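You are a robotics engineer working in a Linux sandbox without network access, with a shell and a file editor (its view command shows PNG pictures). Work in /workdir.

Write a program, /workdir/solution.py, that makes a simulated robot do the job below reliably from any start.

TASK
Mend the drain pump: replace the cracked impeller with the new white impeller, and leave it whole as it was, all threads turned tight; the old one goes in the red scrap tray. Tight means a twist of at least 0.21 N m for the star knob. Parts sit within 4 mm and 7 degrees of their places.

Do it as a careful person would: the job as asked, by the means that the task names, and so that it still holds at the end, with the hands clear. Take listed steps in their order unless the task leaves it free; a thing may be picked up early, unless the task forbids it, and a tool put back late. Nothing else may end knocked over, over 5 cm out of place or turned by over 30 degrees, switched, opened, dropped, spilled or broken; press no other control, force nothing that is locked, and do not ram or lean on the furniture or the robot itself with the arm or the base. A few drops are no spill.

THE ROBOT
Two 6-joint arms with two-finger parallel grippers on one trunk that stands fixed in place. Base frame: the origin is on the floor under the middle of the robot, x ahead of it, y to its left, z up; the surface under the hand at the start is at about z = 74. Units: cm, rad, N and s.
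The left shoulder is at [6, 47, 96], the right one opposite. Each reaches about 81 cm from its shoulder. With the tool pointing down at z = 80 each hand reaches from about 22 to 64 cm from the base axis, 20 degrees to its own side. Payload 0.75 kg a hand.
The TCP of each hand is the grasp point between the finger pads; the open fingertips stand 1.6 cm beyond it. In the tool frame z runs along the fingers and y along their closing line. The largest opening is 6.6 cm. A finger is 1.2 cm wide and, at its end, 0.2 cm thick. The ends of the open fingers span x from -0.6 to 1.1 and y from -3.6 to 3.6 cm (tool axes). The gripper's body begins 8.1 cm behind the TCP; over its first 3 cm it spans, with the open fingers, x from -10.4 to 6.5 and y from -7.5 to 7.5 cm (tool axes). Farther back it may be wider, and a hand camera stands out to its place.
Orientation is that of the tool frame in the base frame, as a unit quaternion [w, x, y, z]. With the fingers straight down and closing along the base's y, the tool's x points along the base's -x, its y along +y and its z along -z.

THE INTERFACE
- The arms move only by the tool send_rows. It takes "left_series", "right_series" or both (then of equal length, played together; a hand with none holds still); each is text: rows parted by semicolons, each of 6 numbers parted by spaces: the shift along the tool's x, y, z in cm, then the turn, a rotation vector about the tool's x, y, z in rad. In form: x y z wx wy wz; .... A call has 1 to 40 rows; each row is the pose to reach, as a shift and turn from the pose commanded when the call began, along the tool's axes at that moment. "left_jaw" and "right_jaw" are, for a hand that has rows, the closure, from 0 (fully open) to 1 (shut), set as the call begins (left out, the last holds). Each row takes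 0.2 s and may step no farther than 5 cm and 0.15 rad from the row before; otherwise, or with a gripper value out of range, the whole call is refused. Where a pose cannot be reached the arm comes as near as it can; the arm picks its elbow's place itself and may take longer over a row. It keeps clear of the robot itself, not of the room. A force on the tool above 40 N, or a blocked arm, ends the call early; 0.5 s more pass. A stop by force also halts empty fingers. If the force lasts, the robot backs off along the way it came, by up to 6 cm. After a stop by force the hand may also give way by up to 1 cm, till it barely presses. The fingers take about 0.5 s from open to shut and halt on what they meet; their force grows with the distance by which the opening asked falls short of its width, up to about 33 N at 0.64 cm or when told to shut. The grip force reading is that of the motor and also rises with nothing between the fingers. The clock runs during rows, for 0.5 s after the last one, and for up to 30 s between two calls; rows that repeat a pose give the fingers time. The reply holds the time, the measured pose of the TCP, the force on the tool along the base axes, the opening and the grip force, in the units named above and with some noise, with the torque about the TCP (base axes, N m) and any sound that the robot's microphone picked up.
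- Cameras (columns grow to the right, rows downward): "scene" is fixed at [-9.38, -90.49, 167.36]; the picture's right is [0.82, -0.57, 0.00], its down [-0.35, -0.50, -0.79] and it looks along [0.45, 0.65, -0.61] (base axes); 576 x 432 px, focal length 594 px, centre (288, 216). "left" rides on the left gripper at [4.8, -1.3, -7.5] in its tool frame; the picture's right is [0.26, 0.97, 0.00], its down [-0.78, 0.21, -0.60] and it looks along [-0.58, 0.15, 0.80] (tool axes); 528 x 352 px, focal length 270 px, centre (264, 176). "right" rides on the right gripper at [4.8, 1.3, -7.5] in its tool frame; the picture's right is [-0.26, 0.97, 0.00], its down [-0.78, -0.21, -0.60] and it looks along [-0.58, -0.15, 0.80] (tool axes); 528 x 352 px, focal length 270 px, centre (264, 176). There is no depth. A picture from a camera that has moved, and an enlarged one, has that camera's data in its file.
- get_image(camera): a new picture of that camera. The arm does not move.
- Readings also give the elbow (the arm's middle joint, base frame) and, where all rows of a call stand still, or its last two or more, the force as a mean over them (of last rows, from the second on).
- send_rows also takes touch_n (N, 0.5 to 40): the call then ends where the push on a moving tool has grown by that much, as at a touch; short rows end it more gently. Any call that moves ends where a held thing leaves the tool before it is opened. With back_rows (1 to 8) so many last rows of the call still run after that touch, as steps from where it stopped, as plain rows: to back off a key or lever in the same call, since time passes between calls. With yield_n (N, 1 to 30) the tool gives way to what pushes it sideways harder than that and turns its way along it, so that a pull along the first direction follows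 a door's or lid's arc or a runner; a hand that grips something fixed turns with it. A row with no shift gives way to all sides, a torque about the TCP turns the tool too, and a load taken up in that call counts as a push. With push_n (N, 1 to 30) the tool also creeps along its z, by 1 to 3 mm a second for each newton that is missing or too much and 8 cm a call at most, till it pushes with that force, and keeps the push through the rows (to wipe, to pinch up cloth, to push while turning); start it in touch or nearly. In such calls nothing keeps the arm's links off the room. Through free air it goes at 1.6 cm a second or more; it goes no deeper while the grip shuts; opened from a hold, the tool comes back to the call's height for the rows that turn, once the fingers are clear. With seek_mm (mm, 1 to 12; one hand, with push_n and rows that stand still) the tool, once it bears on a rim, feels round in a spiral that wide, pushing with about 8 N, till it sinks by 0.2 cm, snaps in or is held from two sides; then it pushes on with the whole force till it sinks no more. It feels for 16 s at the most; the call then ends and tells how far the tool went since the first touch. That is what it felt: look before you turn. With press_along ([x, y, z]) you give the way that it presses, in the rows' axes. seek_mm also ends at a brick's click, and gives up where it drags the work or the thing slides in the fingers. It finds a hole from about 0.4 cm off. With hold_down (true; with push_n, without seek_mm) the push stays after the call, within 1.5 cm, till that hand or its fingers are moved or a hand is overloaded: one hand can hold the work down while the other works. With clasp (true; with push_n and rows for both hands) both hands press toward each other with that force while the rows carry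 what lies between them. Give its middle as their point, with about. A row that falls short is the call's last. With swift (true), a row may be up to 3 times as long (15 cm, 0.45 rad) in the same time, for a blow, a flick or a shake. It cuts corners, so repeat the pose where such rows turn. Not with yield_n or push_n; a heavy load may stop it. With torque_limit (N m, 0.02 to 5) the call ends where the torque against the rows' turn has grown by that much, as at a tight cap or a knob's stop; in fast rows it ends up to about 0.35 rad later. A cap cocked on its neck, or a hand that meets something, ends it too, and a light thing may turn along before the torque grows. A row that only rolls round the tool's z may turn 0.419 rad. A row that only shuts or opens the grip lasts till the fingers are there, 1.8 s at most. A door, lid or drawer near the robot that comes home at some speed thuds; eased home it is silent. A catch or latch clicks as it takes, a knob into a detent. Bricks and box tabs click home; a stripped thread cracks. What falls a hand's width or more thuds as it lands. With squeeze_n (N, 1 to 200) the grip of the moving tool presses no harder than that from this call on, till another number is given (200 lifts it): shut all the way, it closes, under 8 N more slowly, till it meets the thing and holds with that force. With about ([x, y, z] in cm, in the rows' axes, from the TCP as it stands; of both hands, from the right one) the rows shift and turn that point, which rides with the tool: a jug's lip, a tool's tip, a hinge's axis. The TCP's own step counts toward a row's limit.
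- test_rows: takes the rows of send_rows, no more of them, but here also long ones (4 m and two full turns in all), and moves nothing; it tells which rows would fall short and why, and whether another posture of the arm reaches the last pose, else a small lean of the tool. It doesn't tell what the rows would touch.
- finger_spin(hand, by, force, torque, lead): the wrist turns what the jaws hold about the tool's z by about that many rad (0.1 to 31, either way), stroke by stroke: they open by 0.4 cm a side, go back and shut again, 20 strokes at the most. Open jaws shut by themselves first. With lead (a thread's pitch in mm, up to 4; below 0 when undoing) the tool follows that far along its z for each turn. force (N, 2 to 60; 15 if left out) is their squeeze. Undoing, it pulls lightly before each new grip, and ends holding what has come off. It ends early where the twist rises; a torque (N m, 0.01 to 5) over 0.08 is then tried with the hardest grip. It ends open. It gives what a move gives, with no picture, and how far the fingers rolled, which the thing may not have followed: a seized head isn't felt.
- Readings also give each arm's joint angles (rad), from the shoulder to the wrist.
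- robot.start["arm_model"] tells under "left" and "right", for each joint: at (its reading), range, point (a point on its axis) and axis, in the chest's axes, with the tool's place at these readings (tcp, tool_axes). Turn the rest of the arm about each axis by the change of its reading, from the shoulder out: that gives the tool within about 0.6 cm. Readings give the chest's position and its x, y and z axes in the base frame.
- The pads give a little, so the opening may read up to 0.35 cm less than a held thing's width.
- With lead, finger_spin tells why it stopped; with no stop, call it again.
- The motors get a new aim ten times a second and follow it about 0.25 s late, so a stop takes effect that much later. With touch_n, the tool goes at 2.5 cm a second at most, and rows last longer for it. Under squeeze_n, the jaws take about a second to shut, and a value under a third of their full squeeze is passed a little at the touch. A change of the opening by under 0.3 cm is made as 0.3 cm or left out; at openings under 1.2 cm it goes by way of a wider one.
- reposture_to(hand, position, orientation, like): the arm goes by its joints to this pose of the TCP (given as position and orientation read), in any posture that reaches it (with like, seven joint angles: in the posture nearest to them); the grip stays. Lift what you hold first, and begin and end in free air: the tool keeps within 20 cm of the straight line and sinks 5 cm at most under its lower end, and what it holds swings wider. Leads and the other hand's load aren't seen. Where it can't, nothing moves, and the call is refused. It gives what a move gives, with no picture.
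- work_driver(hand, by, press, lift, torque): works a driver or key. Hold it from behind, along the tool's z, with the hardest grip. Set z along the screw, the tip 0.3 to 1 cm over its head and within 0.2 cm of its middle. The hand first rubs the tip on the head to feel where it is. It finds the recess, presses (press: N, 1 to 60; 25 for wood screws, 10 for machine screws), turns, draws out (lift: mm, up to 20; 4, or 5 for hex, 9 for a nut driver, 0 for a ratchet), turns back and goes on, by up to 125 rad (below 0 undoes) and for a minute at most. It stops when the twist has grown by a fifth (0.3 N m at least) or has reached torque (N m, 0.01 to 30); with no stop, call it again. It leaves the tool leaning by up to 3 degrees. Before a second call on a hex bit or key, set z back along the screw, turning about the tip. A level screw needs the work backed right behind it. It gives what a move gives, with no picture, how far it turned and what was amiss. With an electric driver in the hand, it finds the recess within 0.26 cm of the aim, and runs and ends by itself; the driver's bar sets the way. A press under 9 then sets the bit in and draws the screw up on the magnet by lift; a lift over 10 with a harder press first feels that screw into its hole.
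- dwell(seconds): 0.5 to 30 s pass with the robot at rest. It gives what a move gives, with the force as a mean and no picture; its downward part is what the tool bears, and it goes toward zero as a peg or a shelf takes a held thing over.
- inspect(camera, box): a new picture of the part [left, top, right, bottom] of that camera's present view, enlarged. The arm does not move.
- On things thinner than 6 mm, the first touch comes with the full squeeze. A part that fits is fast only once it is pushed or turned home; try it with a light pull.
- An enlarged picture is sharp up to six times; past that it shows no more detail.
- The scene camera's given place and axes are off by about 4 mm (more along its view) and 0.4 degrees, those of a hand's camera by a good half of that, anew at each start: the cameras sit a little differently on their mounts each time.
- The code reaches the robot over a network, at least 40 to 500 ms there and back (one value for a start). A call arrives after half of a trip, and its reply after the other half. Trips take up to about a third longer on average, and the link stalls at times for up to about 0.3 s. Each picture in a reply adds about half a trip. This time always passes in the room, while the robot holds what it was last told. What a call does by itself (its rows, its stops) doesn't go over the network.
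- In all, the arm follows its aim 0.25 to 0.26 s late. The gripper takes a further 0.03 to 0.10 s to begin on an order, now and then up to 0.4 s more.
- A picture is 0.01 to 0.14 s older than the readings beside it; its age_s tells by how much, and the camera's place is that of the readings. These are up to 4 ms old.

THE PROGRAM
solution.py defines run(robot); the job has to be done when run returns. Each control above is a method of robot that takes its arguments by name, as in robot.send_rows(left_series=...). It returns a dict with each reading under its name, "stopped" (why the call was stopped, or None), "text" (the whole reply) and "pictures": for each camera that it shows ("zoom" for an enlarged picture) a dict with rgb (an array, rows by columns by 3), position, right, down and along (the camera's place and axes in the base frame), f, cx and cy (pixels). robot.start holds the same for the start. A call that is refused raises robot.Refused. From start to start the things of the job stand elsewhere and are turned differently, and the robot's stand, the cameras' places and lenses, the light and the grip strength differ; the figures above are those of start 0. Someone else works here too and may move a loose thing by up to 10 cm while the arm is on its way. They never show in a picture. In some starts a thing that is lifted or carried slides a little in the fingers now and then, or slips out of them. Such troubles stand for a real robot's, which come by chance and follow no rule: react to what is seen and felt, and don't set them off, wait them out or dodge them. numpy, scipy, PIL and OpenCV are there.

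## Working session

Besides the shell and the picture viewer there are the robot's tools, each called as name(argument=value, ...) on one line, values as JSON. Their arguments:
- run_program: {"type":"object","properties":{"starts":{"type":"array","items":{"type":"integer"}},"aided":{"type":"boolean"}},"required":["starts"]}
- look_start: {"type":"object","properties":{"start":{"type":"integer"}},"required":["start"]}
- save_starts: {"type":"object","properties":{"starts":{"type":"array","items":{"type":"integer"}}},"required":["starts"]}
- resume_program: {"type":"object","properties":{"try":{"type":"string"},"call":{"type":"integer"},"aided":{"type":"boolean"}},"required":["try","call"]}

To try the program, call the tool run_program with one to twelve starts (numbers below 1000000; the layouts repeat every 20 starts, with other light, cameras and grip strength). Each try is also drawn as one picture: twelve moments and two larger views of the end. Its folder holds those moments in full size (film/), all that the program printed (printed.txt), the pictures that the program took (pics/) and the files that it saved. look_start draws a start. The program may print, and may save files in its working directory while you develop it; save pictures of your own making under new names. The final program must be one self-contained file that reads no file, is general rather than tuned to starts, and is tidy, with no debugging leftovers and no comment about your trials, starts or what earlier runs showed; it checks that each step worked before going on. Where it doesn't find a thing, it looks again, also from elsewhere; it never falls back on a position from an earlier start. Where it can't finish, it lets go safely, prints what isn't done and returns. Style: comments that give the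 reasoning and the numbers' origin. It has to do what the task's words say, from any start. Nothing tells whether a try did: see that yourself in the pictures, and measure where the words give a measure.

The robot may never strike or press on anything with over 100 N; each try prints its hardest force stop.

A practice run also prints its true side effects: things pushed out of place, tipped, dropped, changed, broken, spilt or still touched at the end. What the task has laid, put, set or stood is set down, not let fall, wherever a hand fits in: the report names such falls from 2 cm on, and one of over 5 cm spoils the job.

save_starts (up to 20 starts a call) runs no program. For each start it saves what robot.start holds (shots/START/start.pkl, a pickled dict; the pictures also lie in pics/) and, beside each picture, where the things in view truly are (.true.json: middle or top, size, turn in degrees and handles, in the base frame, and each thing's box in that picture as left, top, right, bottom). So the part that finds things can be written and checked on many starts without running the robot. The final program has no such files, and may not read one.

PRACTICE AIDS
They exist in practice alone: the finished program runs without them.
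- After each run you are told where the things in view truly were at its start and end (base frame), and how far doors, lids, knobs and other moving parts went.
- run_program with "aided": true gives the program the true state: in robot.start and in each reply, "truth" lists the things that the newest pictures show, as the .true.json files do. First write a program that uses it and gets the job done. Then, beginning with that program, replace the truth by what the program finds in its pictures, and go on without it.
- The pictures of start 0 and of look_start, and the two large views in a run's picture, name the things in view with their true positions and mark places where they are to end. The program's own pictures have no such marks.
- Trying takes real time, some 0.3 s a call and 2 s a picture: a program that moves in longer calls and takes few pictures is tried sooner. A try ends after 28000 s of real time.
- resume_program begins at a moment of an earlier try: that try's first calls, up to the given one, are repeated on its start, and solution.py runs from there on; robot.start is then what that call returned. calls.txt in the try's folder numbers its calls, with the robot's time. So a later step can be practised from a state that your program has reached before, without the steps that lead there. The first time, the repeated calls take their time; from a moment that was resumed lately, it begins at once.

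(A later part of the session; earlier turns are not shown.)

```bash
cd /workdir; cat src/e_job.py
```

```text
# ---------------------------------------------------------------------------
# The table: what is where, and how a part gets from one place to another.
# ---------------------------------------------------------------------------

TABLE_Z = 74.0
# Where a hand looks when a thing isn't where it was last seen: the table within reach.
SWEEP = [np.array([x, y]) for x in (30, 50) for y in (-50, -32, -14, 4, 22, 40)]
# Where the parts are best laid down, from the pump: in the middle of the right hand's reach,
# the first to come off the farthest away, so that none is carried over another, and nothing
# tall close to the pump, where the hands lean in for the impeller.
LAYBY = {KNOBS[0]: (4, -36), KNOBS[1]: (-4, -40), HOUSING: (-6, -26), GUARD: (0, -16),
         NEW: (8, -16), OLD: (0, 16)}


def red_patches(view):
    """A mask of what is red to pink; wood and the browned impeller have more green than blue.
    Glare may bleach the tray's floor but not its rim, so each patch is filled out."""
    red, green, blue = np.moveaxis(view.rgb.astype(float), -1, 0)
    mask = (red - green > 0.15 * red + 8) & (green - blue < 0.6 * (red - green)) & (view.blocked < 0.1)
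    mask = cv2.morphologyEx(mask.astype(np.uint8), cv2.MORPH_OPEN, np.ones((3, 3)))
    for outline in cv2.findContours(mask, cv2.RETR_EXTERNAL, cv2.CHAIN_APPROX_SIMPLE)[0]:
        cv2.fillConvexPoly(mask, cv2.convexHull(outline), 1)
    return mask


def leaning(tip, heading, lean):
    """The tool pose with the fingertips' middle at `tip`, pointing along `heading` and down."""
    return pose(tip, turn([0, 0, heading]) @ turn([0, -lean, 0]) @ DOWN) @ pose([-0.36, 0, -1.58])


def backed(tool, distance):
    return tool @ pose([0, 0, -distance])


class Table:
    def __init__(self, robot):
        self.right, self.left = Hand(robot, "right"), Hand(robot, "left")
        self.mounted = {part: part.seat for part in (OLD, GUARD, HOUSING, *KNOBS)}
        self.laybys = {}
        # Where to look first: ahead of the robot, to its right, to its left.
        self.last = {PUMP: np.array([48, -10]), NEW: np.array([50, -38])}
        self.tray = np.array([50, 15])
        self.attempt = 0

    # -- what is where

    def shape_of(self, part):
        """The pump's shape takes in what shows of the parts on it. A knob's lobes are left
        out, since it turns."""
        shape = part.shape
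        if part is PUMP:
            for other, where in self.mounted.items():
                if other in KNOBS:
                    shape += KNOB_STEM.at(where)
                elif other is HOUSING or HOUSING not in self.mounted:
                    shape += other.shape.at(where)
        return shape

    def where(self, hand, part):
        if part in self.mounted:
            return hand.where(PUMP.name) @ self.mounted[part]
        return hand.where(part.name)

    def off_seat(self, hand, part):
        """How far a held or mounted part is from its seat, in the pump's axes."""
        where = inverse(hand.where(PUMP.name)) @ hand.held() if hand.part is part else self.mounted[part]
        return inverse(part.seat) @ where

    def sits(self, hand, part, height):
        """Whether a part is on its seat, or up to `height` over it, to 0.3 cm and 5 degrees."""
        off = self.off_seat(hand, part)
        askew = max(tilt_of(off), abs(wrap(yaw_of(off), part.period)) * (part in (GUARD, HOUSING)))
        return norm(off[:2, 3]) < 0.3 and off[2, 3] < height + 0.3 and askew < 0.09

    def on_table(self, hand, place):
        return np.r_[place[:2], hand.where(PUMP.name)[2, 3] if PUMP.name in hand.things else TABLE_Z]

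    def see(self, hand, part):
        """One picture: of what the hand holds, of the part, and of the pump if it sits on that."""
        view = hand.look()
        if hand.part is not None and not self.see_hold(hand, view):
            raise Setback(f"the {hand.part.name} doesn't show in the fingers")
        base = PUMP if part in self.mounted else part
        if not hand.observe(view, base.name, self.shape_of(base), hand.load()):
            raise Setback(f"the {base.name} isn't where it was")
        shows = part not in self.mounted or self.see_mounted(hand, view, part)
        self.last[part] = self.where(hand, part)[:2, 3]
        if not shows:
            if part is GUARD:       # nothing holds it there, so it has to be looked for
                del self.mounted[part]
            raise Setback(f"the {part.name} doesn't show on the pump")
        return view

    def see_mounted(self, hand, view, part):
        """Measures how a part sits on the pump. It is on its stud, shaft or ring, but it may
        be turned, and it may stand higher."""
        pump = inverse(hand.camera()) @ hand.where(PUMP.name)
        last = self.mounted.pop(part)
        others = [(self.shape_of(PUMP), pump)]
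        yaws = (0,) if part is HOUSING else np.arange(0, part.period - 0.01, np.pi / 12)
        starts = [pump @ standing(part.seat[:3, 3] + up * UP, yaw_of(last) + yaw)
                  for yaw in yaws for up in np.arange(0, part.entry + 0.1, 0.3)]
        starts.sort(key=lambda start: -view.likeness(part.shape, start, others))
        fit = max((view.fit(part.shape, start, [0.06, 0.06, 0.4, 0.02, 0.02, 0.15], others)
                   for start in starts[:3]), key=Fit.merit)
        self.mounted[part] = inverse(pump) @ fit.where if fit.share >= SEEN else last
        return fit.share >= SEEN

    def see_hold(self, hand, view):
        """Measures how the held part lies in the fingers, and tells whether it shows there.
        Its axis runs midway between them, but it may have slid or swung."""
        part, tool = hand.part, hand.tool_in_camera()
        spread = [0.2, 0.2, 0.2, 0.05, 0.05, 0.08]
        fit = view.fit(part.shape, hand.hold, spread)
        held = inverse(tool) @ hand.hold
        held[1, 3] = held[1, 2] * (held[:3, 2] @ held[:3, 3])
        # An undisturbed hold mostly scores over 0.78. The second search is for a hard knock.
        for enough, slide, swings in ((0.78, 1.0, np.arange(-3, 4) / 10), (0.6, 1.6, np.arange(-16, 17) / 10)):
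            if fit.share < enough:
                shifts = square(np.arange(-slide, slide + 0.01, 0.1))[:, [0, 2, 1]] @ tool[:3, :3].T
                starts = likeliest([view.best_shift(part.shape, tool @ nudge([0, 0, 0, 0, swing, 0]) @ held
                                                    @ standing([0, 0, 0], spin), shifts)
                                    for swing in swings for spin in np.arange(-3, 4) / 10], 6)
                fit = max([fit] + [view.fit(part.shape, start, spread) for start in starts], key=Fit.merit)
        if fit.share >= SEEN:
            hand.hold = fit.where
        return fit.share >= SEEN

    def vantages(self, hand, near):
        """Looks at `near`, then at the table from there outward, then at all of it again
        from other sides. Yields each picture with the place that it is aimed at."""
        self.park(self.left if hand is self.right else self.right)
        places = [place for place in SWEEP if norm(place - hand.shoulder[:2]) < 70]
        for twist in (0, 1.3):
            for place in [near] + sorted(places, key=lambda place: norm(place - near[:2])):
                place = self.on_table(hand, place)
                self.travel(hand, hand.facing(place, 32, twist), None if hand.part else OPEN)
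                yield hand.look(), place

    def find(self, hand, part):
        """Finds a thing on the table, the board or the pump, and makes sure from close by."""
        for view, place in self.vantages(hand, self.last[part]):
            guesses = [self.spot(hand, view, part, place, 14)]
            if part is not PUMP and norm(hand.where(PUMP.name)[:3, 3] - place) < 12:
                guesses.append(self.spot(hand, view, part, carry(hand.where(PUMP.name), (FLANGE_Z + 0.6) * UP), 5))
            if any(guess is not None and self.confirm(hand, part, guess) for guess in guesses):
                self.last[part] = hand.where(part.name)[:2, 3]
                return hand.where(part.name)
        raise Setback(f"the {part.name} is nowhere to be seen")

    def confirm(self, hand, part, guess, vantage=None):
        """Looks at a likely match from close by, and notes the part if it is there."""
        corners = carry(guess, part.shape.corners())
        place = np.r_[corners.mean(0)[:2], corners[:, 2].min() - 0.4]
        self.travel(hand, hand.facing(place, 24) if vantage is None else vantage)
        view = hand.look()
        where = self.spot(hand, view, part, place, 4)
        if where is None:
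            return False
        if part is PUMP:
            where = standing(self.on_table(hand, where[:3, 3]), yaw_of(where))
            hand.note(part.name, where, [2, 2, 0.05, 0.001, 0.001, 0.1])
        else:
            hand.note(part.name, where, [0.7, 0.7, 0.7, 0.1, 0.1, 0.2])
        return hand.observe(view, part.name, self.shape_of(part))

    def around(self, hand, part):
        """The shapes and poses of all known things but this one."""
        return [(self.shape_of(other), hand.where(other.name)) for other in PARTS
                if other.name in hand.things and other not in (part, hand.part, *self.mounted)]

    def distance(self, hand, part, points):
        """How far each point is from all known things but this one."""
        return np.min([np.full(len(points), np.inf)] + [shape.distance(carry(inverse(where), points))
                                                        for shape, where in self.around(hand, part)], 0)

    def spot(self, hand, view, part, place, radius):
        """The pose of the best match near this place that has the part's hue and isn't in or
        behind a known thing. Unless it plainly stands upright, all ways to lie are tried."""
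        shape, camera = self.shape_of(part), hand.camera()
        others = [(other, inverse(camera) @ where) for other, where in self.around(hand, part)]
        # What is known and stands higher would only distract the search.
        bodies = [carry(where, solid.corners) for other, where in others for solid in other.solids]
        clear = view.without([body for body in bodies if carry(camera, body)[:, 2].max() > place[2] + 1.2])

        def refine(start):
            return view.fit(shape, start, [0.7, 0.7, 0.7, 0.1, 0.1, 0.2], others, (5, 4, 2.5, 1.5, 1, 1))

        def is_likely(fit):
            where = camera @ fit.where
            if part is PUMP and HOUSING not in self.mounted and where[:3, 0] @ hand.where(PUMP.name)[:3, 0] < 0:
                return False    # without the outlet, its two ends look much alike
            return (fit.share > SEEN + 0.08 and fit.count > 40 and part.has_its_hue(view, fit.where)
                    and np.mean(self.distance(hand, part, carry(where, part.shape.corners())) < -0.4) < 0.1)

        def evidence(fit, handicap):
            """The points found beyond chance. A bare underside matches as large a share of its
            few edges. The ends of a lying guard look alike, so how it last pointed counts too."""
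            before = hand.where(part.name)[:3, 2] if part.name in hand.things else UP
            return (fit.share - SEEN - handicap + 0.05 * (camera @ fit.where)[:3, 2] @ before) * fit.count

        # On the pump a part may also be propped up. With so many more poses to choose from,
        # such a match has to be clearly the better one.
        ways = [(0, 0, 0)] + [(tilt, spin, 0) for tilt, spin, *_ in part.lies]
        if place[2] > TABLE_Z + 4:
            ways += [(tilt, spin, 0.07) for tilt in (0.5, 1) for spin in np.arange(0, part.period - 0.01, np.pi / 6)]
        found = []
        for tilt, spin, handicap in ways:
            starts = clear.search(shape, camera, place + 0.4 * UP, radius, part.postures(tilt, spin),
                                  count=3 if radius > 5 else 6)
            fits = [refine(start) for start in starts]
            if fits:    # a round body matches at any turn, so all turns are tried
                turns = [max(fits, key=Fit.merit).where @ standing([0, 0, 0], yaw)
                         for yaw in np.arange(48) * part.period / 48]
                fits.append(refine(max(turns, key=lambda where: view.likeness(shape, where, others))))
            fits = sorted(filter(is_likely, fits), key=lambda fit: -evidence(fit, handicap))
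            if fits and tilt == 0 and fits[0].share > 0.77:
                return camera @ fits[0].where
            found += [(evidence(fit, handicap), camera @ fit.where) for fit in fits]
        return next(iter(likeliest(found, 1)), None)

    def see_tray(self, view, place, enough):
        """The tray's rim is a red patch of 13 by 11 cm, 2.4 cm up. Notes its middle, and tells
        so, if that share of it shows near this place."""
        hand, steps, near = self.left, np.arange(-22, 22, 0.25), np.arange(-9, 9.1, 0.25)
        patches = [(np.abs(square(near) @ turn([0, 0, yaw])) < [6.5, 5.5, 1]).all(1).reshape(len(near), -1)
                   for yaw in np.arange(0, np.pi, 0.13)]
        points = carry(inverse(hand.camera()), square(steps) + place + 2.4 * UP)
        spots = view.project(points)
        votes = (2.0 * lookup(red_patches(view), spots) - 1) * view.usable(spots)
        for shape, where in hand.load():
            votes[shape.at(where).hides(np.zeros(3), points)] = 0
        scores = np.max([cv2.filter2D(votes.reshape(len(steps), -1), -1, patch / patch.sum(),
                                      borderType=cv2.BORDER_CONSTANT) for patch in patches], 0).ravel()
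        if scores.max() > enough:
            self.tray = place + square(steps)[scores > scores.max() - 0.01].mean(0)
        return scores.max() > enough

    def find_tray(self):
        """The fingers or the impeller may hide half of it."""
        if not any(self.see_tray(view, place, 0.5) for view, place in self.vantages(self.left, self.tray)):
            raise Setback("the red tray is nowhere to be seen")

    def bare_place(self, part, wish, allowed):
        """The place nearest to `wish` where the table shows no edge of anything."""
        hand = self.right
        wish = self.on_table(hand, wish)
        patch = square(np.arange(-1, 1.001, 0.025)) * [*part.room, 0]
        for twist in (0, 1.3, -1.3):
            self.travel(hand, hand.facing(wish, 38, twist), None if hand.part else OPEN)
            view, world = hand.look(), inverse(hand.camera())
            for place in sorted(square(np.arange(-9, 10, 1.5)) + wish, key=lambda place: norm(place - wish)):
                spots = view.project(carry(world, patch + place))
                edges = norm(lookup(view.edge_field(1.0), spots)) > 0.45
                if allowed(place) and view.usable(spots).all() and edges.mean() < 0.002:
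                    return place
        raise Setback(f"there is no room for the {part.name}")

    def layby(self, part):
        """A bare place for a part, so far from the pump that the gripper's body clears it."""
< truncated lines 263-563 >
...ange(round(np.clip(zero + knob.rest - height, 0, knob.rest) / LEAD) + 2):
            if stroke:
                height = self.regrip(knob, -1)
            if stroke == 0 and height < zero + knob.rest / 2:
                hand.shut(knob, 200)
                hand.roll(-STROKE)
            else:
                hand.shut(knob, 10)
                if hand.roll(-STROKE, step=0.3, torque_limit=0.15):
                    height = self.regrip(knob, 0)
                    break
        if height < zero + knob.rest - 0.25:
            raise Setback(f"the {knob.name} hasn't risen off its thread")
        self.unscrewed.add(knob)

    def take_off(self, part):
        hand = self.right
        if part not in self.mounted:
            where = self.find(hand, part)
            if tilt_of(where) < 0.15 and norm(where[:2, 3] - self.layby(part)[:2]) < 2:
                return
            self.fetch(hand, part)
            return self.set_down(hand, self.layby(part))
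        place = self.layby(part)
        if part in KNOBS and part not in self.unscrewed:
            self.unscrew(part)
        else:
            self.reach(hand, part)
        self.take(hand, part)
        # A short lift first shows whether it is free.
        tool = hand.tool()
        hand.move(shifted(tool, 1.0 * UP), speed=0.4)
        self.see(hand, PUMP)
        if self.off_seat(hand, part)[2, 3] < part.rest + 0.3:
            hand.move(tool, speed=0.4)
            self.unscrewed.discard(part)
            raise Setback(f"the {part.name} doesn't come off")
        hand.move(shifted(tool, (part.entry + 2) * UP), speed=0.5)
        self.set_down(hand, place)
        self.see(hand, part)

    def survey_left(self):
        """The left arm's errors, learnt like the right one's and from the side where it will work."""
        hand = self.left
        self.park(self.right)
        hand.note(PUMP.name, self.right.where(PUMP.name), [0.7, 0.7, 0.05, 0.001, 0.001, 0.03])
        for heading, lean, roll, distance in ((-1.05, 0.45, 0, 14), (-0.5, 0.6, 0.9, 11),
                                              (-1.65, 0.5, -0.9, 11), (-np.pi / 2, np.pi / 4, 0, 10)):
            tool = leaning(hand.where(PUMP.name)[:3, 3] + 4 * UP, heading, lean) @ standing([0, 0, 0], roll)
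            hand.move(backed(tool, distance), OPEN)
            self.see(hand, PUMP)
        self.see(hand, OLD)

    def pull_impeller(self):
        """The impeller sits tighter than the motor is heavy, so the right hand's open fingers
        hold the flange down from one side while the left hand pulls from the other. Both lean,
        which keeps the grippers' bodies apart."""
        right, left = self.right, self.left

        def pinch(back):
            where = self.where(left, OLD)
            heading = wrap(yaw_of(where), OLD.period) - np.pi / 2
            tip = where[:3, 3] + turn([0, 0, heading]) @ [0.4, 0, 0.85]
            return backed(leaning(tip, heading, np.pi / 4), back)

        def straddle(up):
            where = right.where(PUMP.name)
            heading = wrap(yaw_of(where), np.pi) + np.pi / 2
            tip = where[:3, 3] + turn([0, 0, heading]) @ [-1.2, 0, FLANGE_Z + 0.45 + up]
            return leaning(tip, heading, 0.96)

        left.move(pinch(12), 4.6)
        right.move(backed(straddle(5), 6), 6.0)
        right.move(straddle(3.5), speed=2)
        for up in (2.2, 1.0):
            self.see(right, PUMP)
            right.settle(straddle(up), tries=3, speed=2)
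        for force in (5, 26):
            right.move(straddle(0), speed=0.3, push=-force * UP)
        for back in (6, 3, 0):
            left.settle(pinch(back), tries=3, speed=2)
            if back:
                self.see(left, OLD)
        self.take(left, OLD)
        tool, left.heard = left.tool(), ""
        for force in range(6, 37, 3):
            left.move(tool, speed=0.3, push=force * UP)
            if "pop" in left.heard or left.tool()[2, 3] > tool[2, 3] + 0.6:
                break
        else:
            raise Setback("the cracked impeller doesn't come off")
        left.move(shifted(tool, 4 * UP), speed=0.6)
        left.move(shifted(tool, [0, 12, 4]))
        right.move(straddle(0), push=0 * UP)
        right.move(straddle(3), speed=1.0)
        right.move(backed(straddle(5), 6))

    def scrap(self):
        right, left = self.right, self.left
        if OLD in self.mounted:
            self.survey_left()
            self.find_tray()
            self.pull_impeller()
        elif left.part is OLD:
            self.find_tray()
        else:
            if norm(self.last[OLD] - left.shoulder[:2]) > 60:   # the right hand passes it on
                place = self.layby(OLD)
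                self.fetch(right, OLD)
                self.set_down(right, place)
            if self.is_scrapped():
                return
            self.fetch(left, OLD)
        self.see_hold(left, left.look())
        # The impeller goes down level, but for a lean over 0.6 rad the gripper's body would land first.
        lean = min(np.arccos(abs((inverse(left.tool_in_camera()) @ left.hold)[2, 2])), 0.6)

        def goal(up):
            tool = left.pointing(self.tray + 3 * UP, lean=lean)
            body = carry(tool @ inverse(left.tool()) @ left.held(), np.vstack([ring(1.9, 0), ring(1.9, 1.7)]))
            return shifted(tool, self.tray + (0.4 + up) * UP - [*body.mean(0)[:2], body[:, 2].min()])

        self.travel(left, goal(5))
        view, aim = left.look(), self.tray
        self.see_hold(left, view)
        # From just above the tray, a third to a half of it is in the picture.
        if not self.see_tray(view, aim, 0.2) or norm(self.tray - aim) > 2:
            raise Setback("the red tray isn't where it was")
        left.move(goal(0), speed=0.5, push=-1 * UP)
        self.release(left, 6)
        if not self.is_scrapped():
            raise Setback("the cracked impeller isn't in the tray")

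    def is_scrapped(self):
        where = self.find(self.left, OLD)
        self.find_tray()
        return norm(where[:2, 3] - self.tray[:2]) < 4.5

    # -- putting it together

    def lower_onto_pump(self, part):
        """Lines the held part up over its seat, with the part and the pump in one picture,
        and lowers it until it rests there."""
        hand = self.right
        yaw = yaw_of(self.off_seat(hand, part))
        yaw += hand.bearing(hand.where(PUMP.name)[:3, 3]) - hand.bearing(hand.tool()[:3, 3])
        seat = part.seat @ standing([0, 0, 0], yaw - wrap(yaw, part.period))

        def goal(up):
            return hand.bringing(hand.where(PUMP.name) @ shifted(seat, up * UP))

        self.travel(hand, goal(5.5))
        self.see(hand, PUMP)
        if tilt_of(hand.held()) > 0.35:
            raise Setback(f"the {part.name} has swung in the fingers")
        hand.settle(goal(part.entry + 2), tries=2, speed=1.0)
        self.see(hand, PUMP)
        blocked = 0
        for look in range(10):
            hand.settle(goal(part.entry + 0.4), within=0.07, speed=0.5)
            self.see(hand, PUMP)
            if norm(self.off_seat(hand, part)[:2, 3]) < 0.08 + 0.01 * look:
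                # The arm presses with 14 N for each cm that it is held up, so it first goes
                # only a little way in.
                for up in sorted({max(part.entry - 0.7, part.rest), part.rest}, reverse=True):
                    hand.move(goal(up), speed=0.3, push=-3 * UP)
                    self.see(hand, PUMP)
                    if not self.sits(hand, part, up - 0.05):
                        break
                else:
                    return
                blocked += 1
                if blocked == 3:
                    break
        hand.move(goal(part.entry + 2), speed=0.5)
        raise Setback(f"the {part.name} doesn't go down onto its seat")

    def fit_impeller(self):
        """It is home once it has snapped onto the shaft, or is seen to have sunk the last 2 mm."""
        hand = self.right
        if NEW not in self.mounted:
            self.fetch(hand, NEW)
            self.lower_onto_pump(NEW)
        elif not self.snapped:
            self.reach(hand, NEW)
            self.take(hand, NEW)
        if not self.snapped:
            tool, hand.heard = hand.tool(), ""
            try:
                for force in (10, 18, 26, 32, 38):
                    if "snap" not in hand.heard:
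                        hand.move(tool, speed=0.3, push=-force * UP)
            finally:
                self.snapped = "snap" in hand.heard
            self.see(hand, PUMP)
            self.snapped |= self.off_seat(hand, NEW)[2, 3] < 0.08
            self.leave_on_pump(hand)
        self.see(hand, NEW)
        if not self.snapped:
            raise Setback("the white impeller hasn't snapped home")

    def put_on(self, part):
        hand = self.right
        if part not in self.mounted:
            self.fetch(hand, part)
        else:
            self.reach(hand, part)
            self.take(hand, part)
        self.lower_onto_pump(part)
        self.leave_on_pump(hand)
        self.see(hand, part)
        if not self.sits(hand, part, 0):
            raise Setback(f"the {part.name} doesn't sit right")

    def fit_housing(self):
        """A setback with the housing may have left it lying on the pump, or upset the guard."""
        hand = self.right
        if self.attempt and HOUSING not in self.mounted:
            if norm(self.find(hand, HOUSING)[:2, 3] - hand.where(PUMP.name)[:2, 3]) < 12:
                self.take_off(HOUSING)
            if GUARD in self.mounted:
                self.face_pump()
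                self.see(hand, GUARD)
            if GUARD not in self.mounted or not self.sits(hand, GUARD, 0):
                self.put_on(GUARD)
        self.put_on(HOUSING)

    def screw_on(self, knob):
        hand = self.right
        self.unscrewed.discard(knob)
        if knob in self.mounted:
            self.reach(hand, knob, STROKE / 2)
        else:
            self.fetch(hand, knob)
            self.lower_onto_pump(knob)
            self.mounted[knob], hand.part = knob.seat @ self.off_seat(hand, knob), None
            hand.roll(STROKE / 2)       # so that the thread holds it before the fingers let go
        heights = []
        for stroke in range(16):
            heights.append(self.regrip(knob, 1))
            if stroke > 4 and heights[-1] > heights[0] - 0.13:
                break
            hand.shut(knob, 8 if heights[-1] > 0.25 and stroke < 7 else 20)
            hand.move(hand.tool(), push=-3 * UP)
            if hand.roll(STROKE, step=0.3, torque_limit=0.15) and self.tighten(knob):
                hand.move(hand.tool(), push=0 * UP)
                hand.open(knob.opening)
                self.see(hand, knob)
                if self.sits(hand, knob, 0):
                    return hand.move(shifted(hand.tool(), 4.5 * UP), speed=1.0)
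                break
        # It doesn't run down, so it is taken off and started afresh.
        hand.move(hand.tool(), push=0 * UP)
        hand.open(knob.opening)
        self.take_off(knob)
        raise Setback(f"the {knob.name} doesn't run down its stud")

    def tighten(self, knob):
        """Small steps, of about 0.03 N m each, until the twist reads TIGHT more than it does
        with empty fingers. Pressing down keeps the pump from turning along."""
        hand, idle = self.right, []
        self.regrip(knob, 1)
        hand.roll(-0.12)
        for _ in range(4):
            hand.roll(0.03)
            idle.append(hand.twist)
        friction, twists = max(np.mean(idle), 0.05), [0]
        hand.shut(knob, 200)
        hand.move(hand.tool(), push=-10 * UP)
        for _ in range(45):
            hand.roll(0.03)
            twists.append(hand.twist - friction)
            if np.mean(twists[-2:]) > TIGHT:
                print(f"The {knob.name} is tight at {np.mean(twists[-2:]):.2f} N m.")
                return True
        return False

    # -- after a setback

    def free_hands(self):
        """Takes all force off, and lets go of whatever can stay where it is. Gives the part
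        that has slipped out, if any."""
        lost = None
        for hand in (self.left, self.right):
            hand.resync()
            part = hand.part
            if part is PUMP:
                hand.part = None if hand.has_lost() else PUMP
                self.release_pump()
            elif part is None or hand.has_lost():
                if part is not None:
                    lost, self.last[part] = part, hand.held()[:2, 3]
                hand.open(min(hand.gap + 1.2, OPEN))
            elif self.sits(hand, part, part.rest):
                self.leave_on_pump(hand)
        return lost

    def recover(self):
        """Empties the right hand, and looks afresh at the pump and at what may have dropped
        back onto it. The left hand may keep the cracked impeller."""
        hand, lost = self.right, self.free_hands()
        self.park(self.left)
        if hand.part is not None:
            self.set_down(hand, self.layby(hand.part))
        if PUMP.name not in hand.things:
            return
        self.face_pump()
        view = hand.look()
        # Anything may lie on the flange now, so the room over it is left out.
        over = carry(inverse(hand.camera()) @ hand.where(PUMP.name), np.vstack([ring(4, FLANGE_Z), ring(3, 12)]))
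        if not hand.observe(view.without([over]), PUMP.name, self.shape_of(PUMP), drift=1.5):
            self.find(hand, PUMP)
            view = self.see(hand, PUMP)
        if lost and norm(self.last[lost] - (hand.where(PUMP.name) @ lost.seat)[:2, 3]) < 3:
            self.mounted[lost] = shifted(lost.seat, lost.rest * UP)
            if not self.see_mounted(hand, view, lost):
                del self.mounted[lost]

    def let_go(self):
        """Lowers whatever is still held until it touches, and takes both hands away."""
        self.free_hands()
        for hand in (self.left, self.right):
            if hand.part is not None:
                where = hand.held()
                place = self.laybys.get(hand.part, self.on_table(hand, where[:3, 3]))
                self.travel(hand, hand.bringing(pose(place + 2 * UP, where[:3, :3])))
                with suppress(Setback):
                    hand.move(hand.bringing(pose(place, where[:3, :3])), speed=0.3)
                self.release(hand)
            self.park(hand)


def run(robot):
    job = Job(robot)
    steps = job.steps()
    while steps and job.attempt < ATTEMPTS:
        name, step = steps[0]
        try:
            if job.attempt:
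                job.recover()
            step()
        except (Setback, robot.Refused) as trouble:
            print(f"Setback in {name}: {trouble}.")
            job.attempt += 1
        else:
            steps, job.attempt = steps[1:], 0
    if steps:
        with suppress(Setback, robot.Refused):
            job.let_go()
        print("Not done: " + "; ".join(name for name, _ in steps) + ".")
    else:
        print("The pump is mended.")
```

save_starts(starts=[58,59,60,61,62,63,64,65,66,68,71,73])

```text
shots/58: start.pkl, pics/000_scene.true.json, pics/000_right.true.json, pics/000_left.true.json
shots/59: start.pkl, pics/000_scene.true.json, pics/000_right.true.json, pics/000_left.true.json
shots/60: start.pkl, pics/000_scene.true.json, pics/000_right.true.json, pics/000_left.true.json
shots/61: start.pkl, pics/000_scene.true.json, pics/000_right.true.json, pics/000_left.true.json
shots/62: start.pkl, pics/000_scene.true.json, pics/000_right.true.json, pics/000_left.true.json
shots/63: start.pkl, pics/000_scene.true.json, pics/000_right.true.json, pics/000_left.true.json
shots/64: start.pkl, pics/000_scene.true.json, pics/000_right.true.json, pics/000_left.true.json
shots/65: start.pkl, pics/000_scene.true.json, pics/000_right.true.json, pics/000_left.true.json
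shots/66: start.pkl, pics/000_scene.true.json, pics/000_right.true.json, pics/000_left.true.json
shots/68: start.pkl, pics/000_scene.true.json, pics/000_right.true.json, pics/000_left.true.json
shots/71: start.pkl, pics/000_scene.true.json, pics/000_right.true.json, pics/000_left.true.json
shots/73: start.pkl, pics/000_scene.true.json, pics/000_right.true.json, pics/000_left.true.json
```

```bash
cd /workdir; sed -n 260,565p src/e_job.py
```

```text
    def layby(self, part):
        """A bare place for a part, so far from the pump that the gripper's body clears it."""
        if part not in self.laybys:
            pump = self.right.where(PUMP.name)[:2, 3]
            self.laybys[part] = self.bare_place(part, pump + LAYBY[part],
                                                lambda place: place[0] > NEAR_X + 1.5 and norm(place[:2] - pump) > 15.5)
        return self.laybys[part]

    # -- taking and setting down

    def travel(self, hand, goal, jaw=None):
        """Up, across and down. The housing's inlet and the knobs on the pump stand 11.9 cm
        high and all else under 8.3. On the way the arm may sag by 1 cm and a part may slide by
        as much, hence 2.5 cm to spare; any higher would only lengthen a fall."""
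        here = hand.tool()
        route = np.linspace(here[:2, 3], goal[:2, 3], 30)
        clear = 11.9 + 2.5 + 1.6
        if hand.part is not None:
            tall = [self.where(self.right, part)[:2, 3] for part in (HOUSING, *KNOBS) if part in self.mounted]
            clear = hand.part.grip + 2.5 + (11.9 if any(norm(route - top).min() < 5.2 for top in tall) else 8.3)
        height = self.on_table(hand, route[0])[2] + clear
        if norm(route[-1] - route[0]) > 2:
            if here[2, 3] < height - 0.5:
                hand.move(shifted(here, (height - here[2, 3]) * UP), speed=1.5)
            if goal[2, 3] < height - 0.5:
                hand.move(shifted(goal, (height - goal[2, 3]) * UP), jaw)
        hand.move(goal, jaw, speed=3)

    def park(self, hand):
        """Ahead of its shoulder, out of the other hand's way."""
        goal = hand.pointing(hand.shoulder * [0, 0.85, 0] + [34, 0, 100])
        if norm(goal[:3, 3] - hand.tool()[:3, 3]) > 3:
            self.travel(hand, goal)

    def grip_pose(self, hand, part, up=0.0, twist=0.0, lean=0.0):
        """Along the part's axis, the fingers on two lobes, two vanes' ends, or in line with the
        housing's ears; of these ways the one nearest to `twist` from the wrist's middle."""
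        where = self.where(hand, part)
        place, yaw = carry(where, [0, 0, part.grip + up]), yaw_of(where)
        wish = hand.bearing(place) + twist
        across = np.pi / 6 if part in KNOBS else 0
        wish += wrap(yaw + across - wish, min(part.period, np.pi))
        if tilt_of(where) < 0.15:
            tool = hand.pointing(place, wish) @ off_trunk(place)
        else:
            tool = pose(place, where[:3, :3] @ turn([0, 0, wish - yaw]) @ DOWN)
        return tool @ nudge([0, 0, 0, 0, lean, 0])

    def reach(self, hand, part, twist=0.0, lean=0.0):
        """Brings the open fingers round a part, looking on the way."""
        self.travel(hand, self.grip_pose(hand, part, 7, twist, lean), part.opening)
        for up in (2.8, 0):
            self.see(hand, part)
            hand.settle(self.grip_pose(hand, part, up, twist, lean), speed=1.0, tries=3)
        if norm(hand.tool()[:3, 3] - self.grip_pose(hand, part, 0, twist, lean)[:3, 3]) > 0.6:
            raise Setback(f"the fingers don't get round the {part.name}")

    def take(self, hand, part, width=None):
        """Shuts the fingers on a part, and from then on keeps track of it in them."""
        hand.shut(part, width=width)
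        hand.part, hand.hold = part, inverse(hand.camera()) @ self.where(hand, part)
        self.mounted.pop(part, None)
        if not self.see_hold(hand, hand.look()):
            raise Setback(f"the {part.name} doesn't show in the fingers")

    def room(self, hand, part, tool):
        """How much the open hand has to spare on its way to this pose, to all but the part."""
        points, berth = gripper_points(part.opening)
        points = np.stack([carry(backed(tool, back), points) for back in (0, 0.7, 3, 7)])
        room = np.minimum(points[..., 2] - self.on_table(hand, tool[:3, 3])[2] + 0.2,
                          self.distance(hand, part, points.reshape(-1, 3)).reshape(4, -1))
        return (room - berth).min()

    def is_free(self, hand, part, tool):
        return self.room(hand, part, tool) > 0 and hand.reaches(tool) and hand.reaches(backed(tool, 7))

    def roomy_grip(self, hand, part):
        """The twist and the lean for a standing part: none, unless something is close beside it.
        A peg of the board may be in a finger's way, so each attempt takes the next pair of vanes."""
        twists = (np.pi / 2, 0) if part is NEW and self.attempt % 2 else (0, 1, -1, 1.6, -1.6)
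        return max(((twist, lean) for lean in (0, 0.3, -0.3) for twist in twists),
                   key=lambda way: min(self.room(hand, part, self.grip_pose(hand, part, 0, *way)), 0.15))

    def fallen_grip(self, hand, part):
        """The tool's pose across a fallen part's axis, and the width there. The tool leans toward
        the part's top, so that by leaning the other way it can turn it up by about a quarter turn."""
        where = hand.where(part.name)
        tilt, _, height, width = min(part.lies, key=lambda lie: abs(lie[0] - tilt_of(where)))
        if tilt == np.pi:
            headings = np.arctan2(*where[1::-1, 0]) + np.arange(0, 6.2, np.pi / 2 if part in (OLD, NEW) else 0.4)
        else:
            headings = [np.arctan2(*-where[1::-1, 2])]
        # The camera's side of the gripper is the shorter, so it can lean farther down than the other,
        # and it then has the better view. A tip to one side helps to keep the gripper's body off the pump.
        ways = [(abs(lean - wish) + 5 * abs(side) + 0.05 * flip,
                 leaning(carry(where, height * UP), heading + flip, sign * lean) @ nudge([0, 0, 0.7, side, 0, 0]))
                for heading in headings for flip, sign, wish in ((0, 1, 0.8), (np.pi, -1, 0.6))
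                for lean in np.arange(-0.7, 0.81, 0.1) for side in (0, 0.3, -0.3)]
        for _, tool in sorted(ways, key=lambda way: way[0]):
            if self.is_free(hand, part, tool):
                return tool, width
        raise Setback(f"the fingers can't get at the fallen {part.name}")

    def take_fallen(self, hand, part):
        tool, width = self.fallen_grip(hand, part)
        grip = inverse(hand.where(part.name)) @ tool
        self.travel(hand, backed(tool, 7), part.opening)
        for back in (3, 0):
            self.see(hand, part)
            hand.settle(backed(hand.where(part.name) @ grip, back), speed=1.0, tries=3)
        self.take(hand, part, width)

    def fetch(self, hand, part):
        """Picks a part up from wherever it is. One that can't be gripped along its axis is first
        stood on a bare place, in two goes if it is upside down; scrap needs none of that."""
        for _ in range(5):
            where = self.find(hand, part)
            if tilt_of(where) > 0.7:    # its ends and its spin show better from the side
                self.confirm(hand, part, where, backed(self.fallen_grip(hand, part)[0], 7))
                where = hand.where(part.name)
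            upright, (twist, lean) = tilt_of(where) < 0.7, self.roomy_grip(hand, part)
            place = None if part is OLD or upright and not lean and where[0, 3] > NEAR_X else self.layby(part)
            if upright:
                self.reach(hand, part, twist, lean)
                self.take(hand, part)
            else:
                self.take_fallen(hand, part)
            if place is None:
                return
            self.set_down(hand, place)
        raise Setback(f"the {part.name} doesn't stay upright")

    def release(self, hand, up=4.5):
        """Opens, rises, and notes the part where it was let go."""
        part, where = hand.part, hand.held()
        hand.note(part.name, where, [0.3, 0.3, 0.2, 0.03, 0.03, 0.1])
        self.last[part] = where[:2, 3]
        hand.move(hand.tool(), push=0 * UP)
        hand.open(part.opening)
        hand.move(shifted(hand.tool(), up * UP), speed=1.0)

    def laying(self, hand, place):
        """The held part's pose on this place, as nearly upright as the tool can lean for."""
        part, hold = hand.part, inverse(hand.tool_in_camera()) @ hand.hold
        if tilt_of(DOWN @ hold[:3, :3]) < 0.45:
            return standing(place, yaw_of(hand.held()))
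        tools = [leaning(place, hand.bearing(place) + twist, lean)
                 for twist in (0.9, -0.9, 1.4, -1.4, 0.5, -0.5, 2.2, -2.2) for lean in np.arange(-0.95, 0.96, 0.05)]
        for tool in sorted(tools, key=lambda tool: round(tilt_of(tool @ hold), 3)):
            where = tool @ hold
            if tilt_of(where) < 0.1:
                where = standing(where[:3, 3], yaw_of(where))
            corners = carry(where, part.shape.corners())
            where = shifted(where, place - [*corners.mean(0)[:2], corners[:, 2].min()])
            if self.is_free(hand, part, shifted(hand.bringing(where), 0.4 * UP)):
                return where
        raise Setback(f"the {part.name} can't be laid down the way it is held")

    def set_down(self, hand, place):
        """A part that doesn't show in the fingers goes down the way it was last seen there."""
        part = hand.part
        for _ in range(3):
            goal = self.laying(hand, place)
            self.travel(hand, hand.bringing(shifted(goal, 1.5 * UP)))
            self.see_hold(hand, hand.look())
            if tilt_of(inverse(goal) @ hand.held()) < 0.3:
                break
        hand.move(hand.bringing(shifted(goal, -0.1 * UP)), speed=0.3, push=-2 * UP)
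        if hand.held()[2, 3] > goal[2, 3] + 0.7:
            del self.laybys[part]
            raise Setback(f"something is under the {part.name}")
        self.release(hand)

    def leave_on_pump(self, hand):
        part = hand.part
        self.mounted[part] = part.seat @ self.off_seat(hand, part)
        self.release(hand)


# ---------------------------------------------------------------------------
# The job. Each step starts from what is known, so it can be begun again after a setback.
# ---------------------------------------------------------------------------

# Near full stretch the arms jitter by several mm, so the pump is mended nearer the robot, about
# 44 cm from the right shoulder and still in the left hand's reach, and then put back.
BENCH = np.array([36.0, -15.0])
STROKE = 4 * np.pi / 3          # four lobes, so that the next grip meets lobes again; the wrist has 6.1 rad
LEAD = 0.1 * STROKE / (2 * np.pi)       # what a stroke makes of the thread's 1 mm pitch
TIGHT = 0.35                    # N m: the 0.21 asked for, and three times the reading's noise
ATTEMPTS = 10


class Job(Table):
    def __init__(self, robot):
        super().__init__(robot)
        self.home, self.screwed_down, self.unscrewed, self.snapped = None, {}, set(), False

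    def steps(self):
        """The leaflet's order, first backwards."""
        return [("finding the pump", self.find_pump),
                ("bringing the pump within easy reach", self.fetch_pump),
                *((f"taking off the {part.name}", partial(self.take_off, part))
                  for part in (*KNOBS, HOUSING, GUARD)),
                ("scrapping the cracked impeller", self.scrap),
                ("fitting the white impeller", self.fit_impeller),
                ("fitting the lint guard", partial(self.put_on, GUARD)),
                ("fitting the housing", self.fit_housing),
                *((f"screwing on the {knob.name}", partial(self.screw_on, knob)) for knob in KNOBS),
                ("putting the pump back", self.return_pump)]

    # -- the pump

    def find_pump(self):
        for hand in (self.left, self.right):
            hand.resync()
        self.find(self.right, PUMP)
        self.survey()

    def face_pump(self, distance=22, twist=0.0, lean=0.0):
        top = self.right.where(PUMP.name)[:3, 3] + 5 * UP
        self.travel(self.right, self.right.facing(top, distance, twist, lean), OPEN)

    def survey(self):
        """Pictures of the pump from several sides tell the arm's own errors."""
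        for side in ((27, 0, 0.1), (24, 1, 0), (24, -1, 0), (22, 0.2, 0.45)):
            self.face_pump(*side)
            self.see(self.right, PUMP)

    def slide_pump(self, goal):
        """The pump weighs about 9 N, more than a hand's payload, so it stays on the table: the
        hand bears 6 N of it by the inlet and slides it."""
        hand = self.right
        start = hand.where(PUMP.name)
        if norm(start[:2, 3] - goal[:2, 3]) < 1.5 and abs(wrap(yaw_of(start) - yaw_of(goal))) < 0.1:
            return
        far = max(start, goal, key=lambda where: norm(where[:3, 3] - hand.shoulder))
        heading = hand.bearing(far[:3, 3])
        heading += wrap(yaw_of(far) + np.pi / 2 - heading, np.pi)   # the fingers clear of the knobs
        grip = inverse(far) @ hand.pointing(carry(far, PUMP.grip * UP), heading)
        self.travel(hand, backed(start @ grip, 6), PUMP.opening)
        for up in (2.8, 0):
            self.see(hand, PUMP)
            hand.settle(backed(hand.where(PUMP.name) @ grip, up), speed=1.0, tries=3)
        hand.shut(PUMP)
        if self.home is None:
            self.home = hand.where(PUMP.name)
        hand.part, hand.hold = PUMP, inverse(hand.camera()) @ hand.where(PUMP.name)
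        hand.move(hand.tool(), push=6 * UP)
        aim = goal
        for _ in range(4):      # the arm gives under the drag, so the later moves aim beyond
            hand.move(hand.bringing(aim), speed=0.8, push=6 * UP)
            miss = (goal[:3, 3] - hand.held()[:3, 3]) * [1, 1, 0]
            if norm(miss) < 0.3:
                break
            aim = shifted(goal, np.clip(miss, -0.7, 0.7))
        self.release_pump()
        self.see(hand, PUMP)
        if norm(hand.where(PUMP.name)[:2, 3] - goal[:2, 3]) > 2:
            raise Setback("the pump didn't slide all the way")

    def release_pump(self):
        hand = self.right
        hand.move(hand.tool(), push=0 * UP)
        where = standing(self.on_table(hand, hand.held()[:3, 3]), yaw_of(hand.held()))
        hand.note(PUMP.name, where, [1, 1, 0.05, 0.001, 0.001, 0.1])
        hand.open(PUMP.opening)
        hand.move(backed(hand.tool(), 6), speed=1.0)

    def fetch_pump(self):
        if PUMP not in self.laybys:
            self.laybys[PUMP] = self.bare_place(PUMP, BENCH, lambda place: norm(place[:2] - BENCH) < 5)
        self.slide_pump(standing(self.laybys[PUMP], yaw_of(self.right.where(PUMP.name))))
        self.survey()

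    def return_pump(self):
        if self.home is not None:
            self.slide_pump(self.home)
        self.park(self.right)

    # -- taking it apart

    def regrip(self, knob, sense):
        """Opens, rolls back, and sets the fingers on two lobes for a stroke this way round."""
        hand = self.right
        if hand.gap < knob.opening - 0.3:
            hand.move(hand.tool(), push=0 * UP)
            back = wrap(yaw_of(hand.tool() @ pose(axes=DOWN)) - hand.bearing(hand.tool()[:3, 3]))
            hand.roll(back - sense * STROKE / 2, knob.opening, wait=3)
        hand.loosen(PUMP.name, [0.05, 0.05, 0, 0, 0, 0.01])
        self.see(hand, knob)
        hand.settle(self.grip_pose(hand, knob, 0, sense * STROKE / 2), within=0.12, speed=1.0)
        return self.off_seat(hand, knob)[2, 3]

    def unscrew(self, knob):
        """Two strokes more than the thread is long. Only a knob that is screwed down needs a
        hard grip; a light one lets it slide in the fingers instead of dragging the pump about.
        A knob that merely stands on its stud jams when turned this way, but lifts off."""
        hand = self.right
        self.reach(hand, knob, -STROKE / 2)
        height = self.off_seat(hand, knob)[2, 3]
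        # A blurred picture shifts all heights by up to 3 mm, so they count from the first one.
        zero = self.screwed_down.setdefault(knob, height)
        for stroke in range(round(np.clip(zero + knob.rest - height, 0, knob.rest) / LEAD) + 2):
            if stroke:
                height = self.regrip(knob, -1)
```

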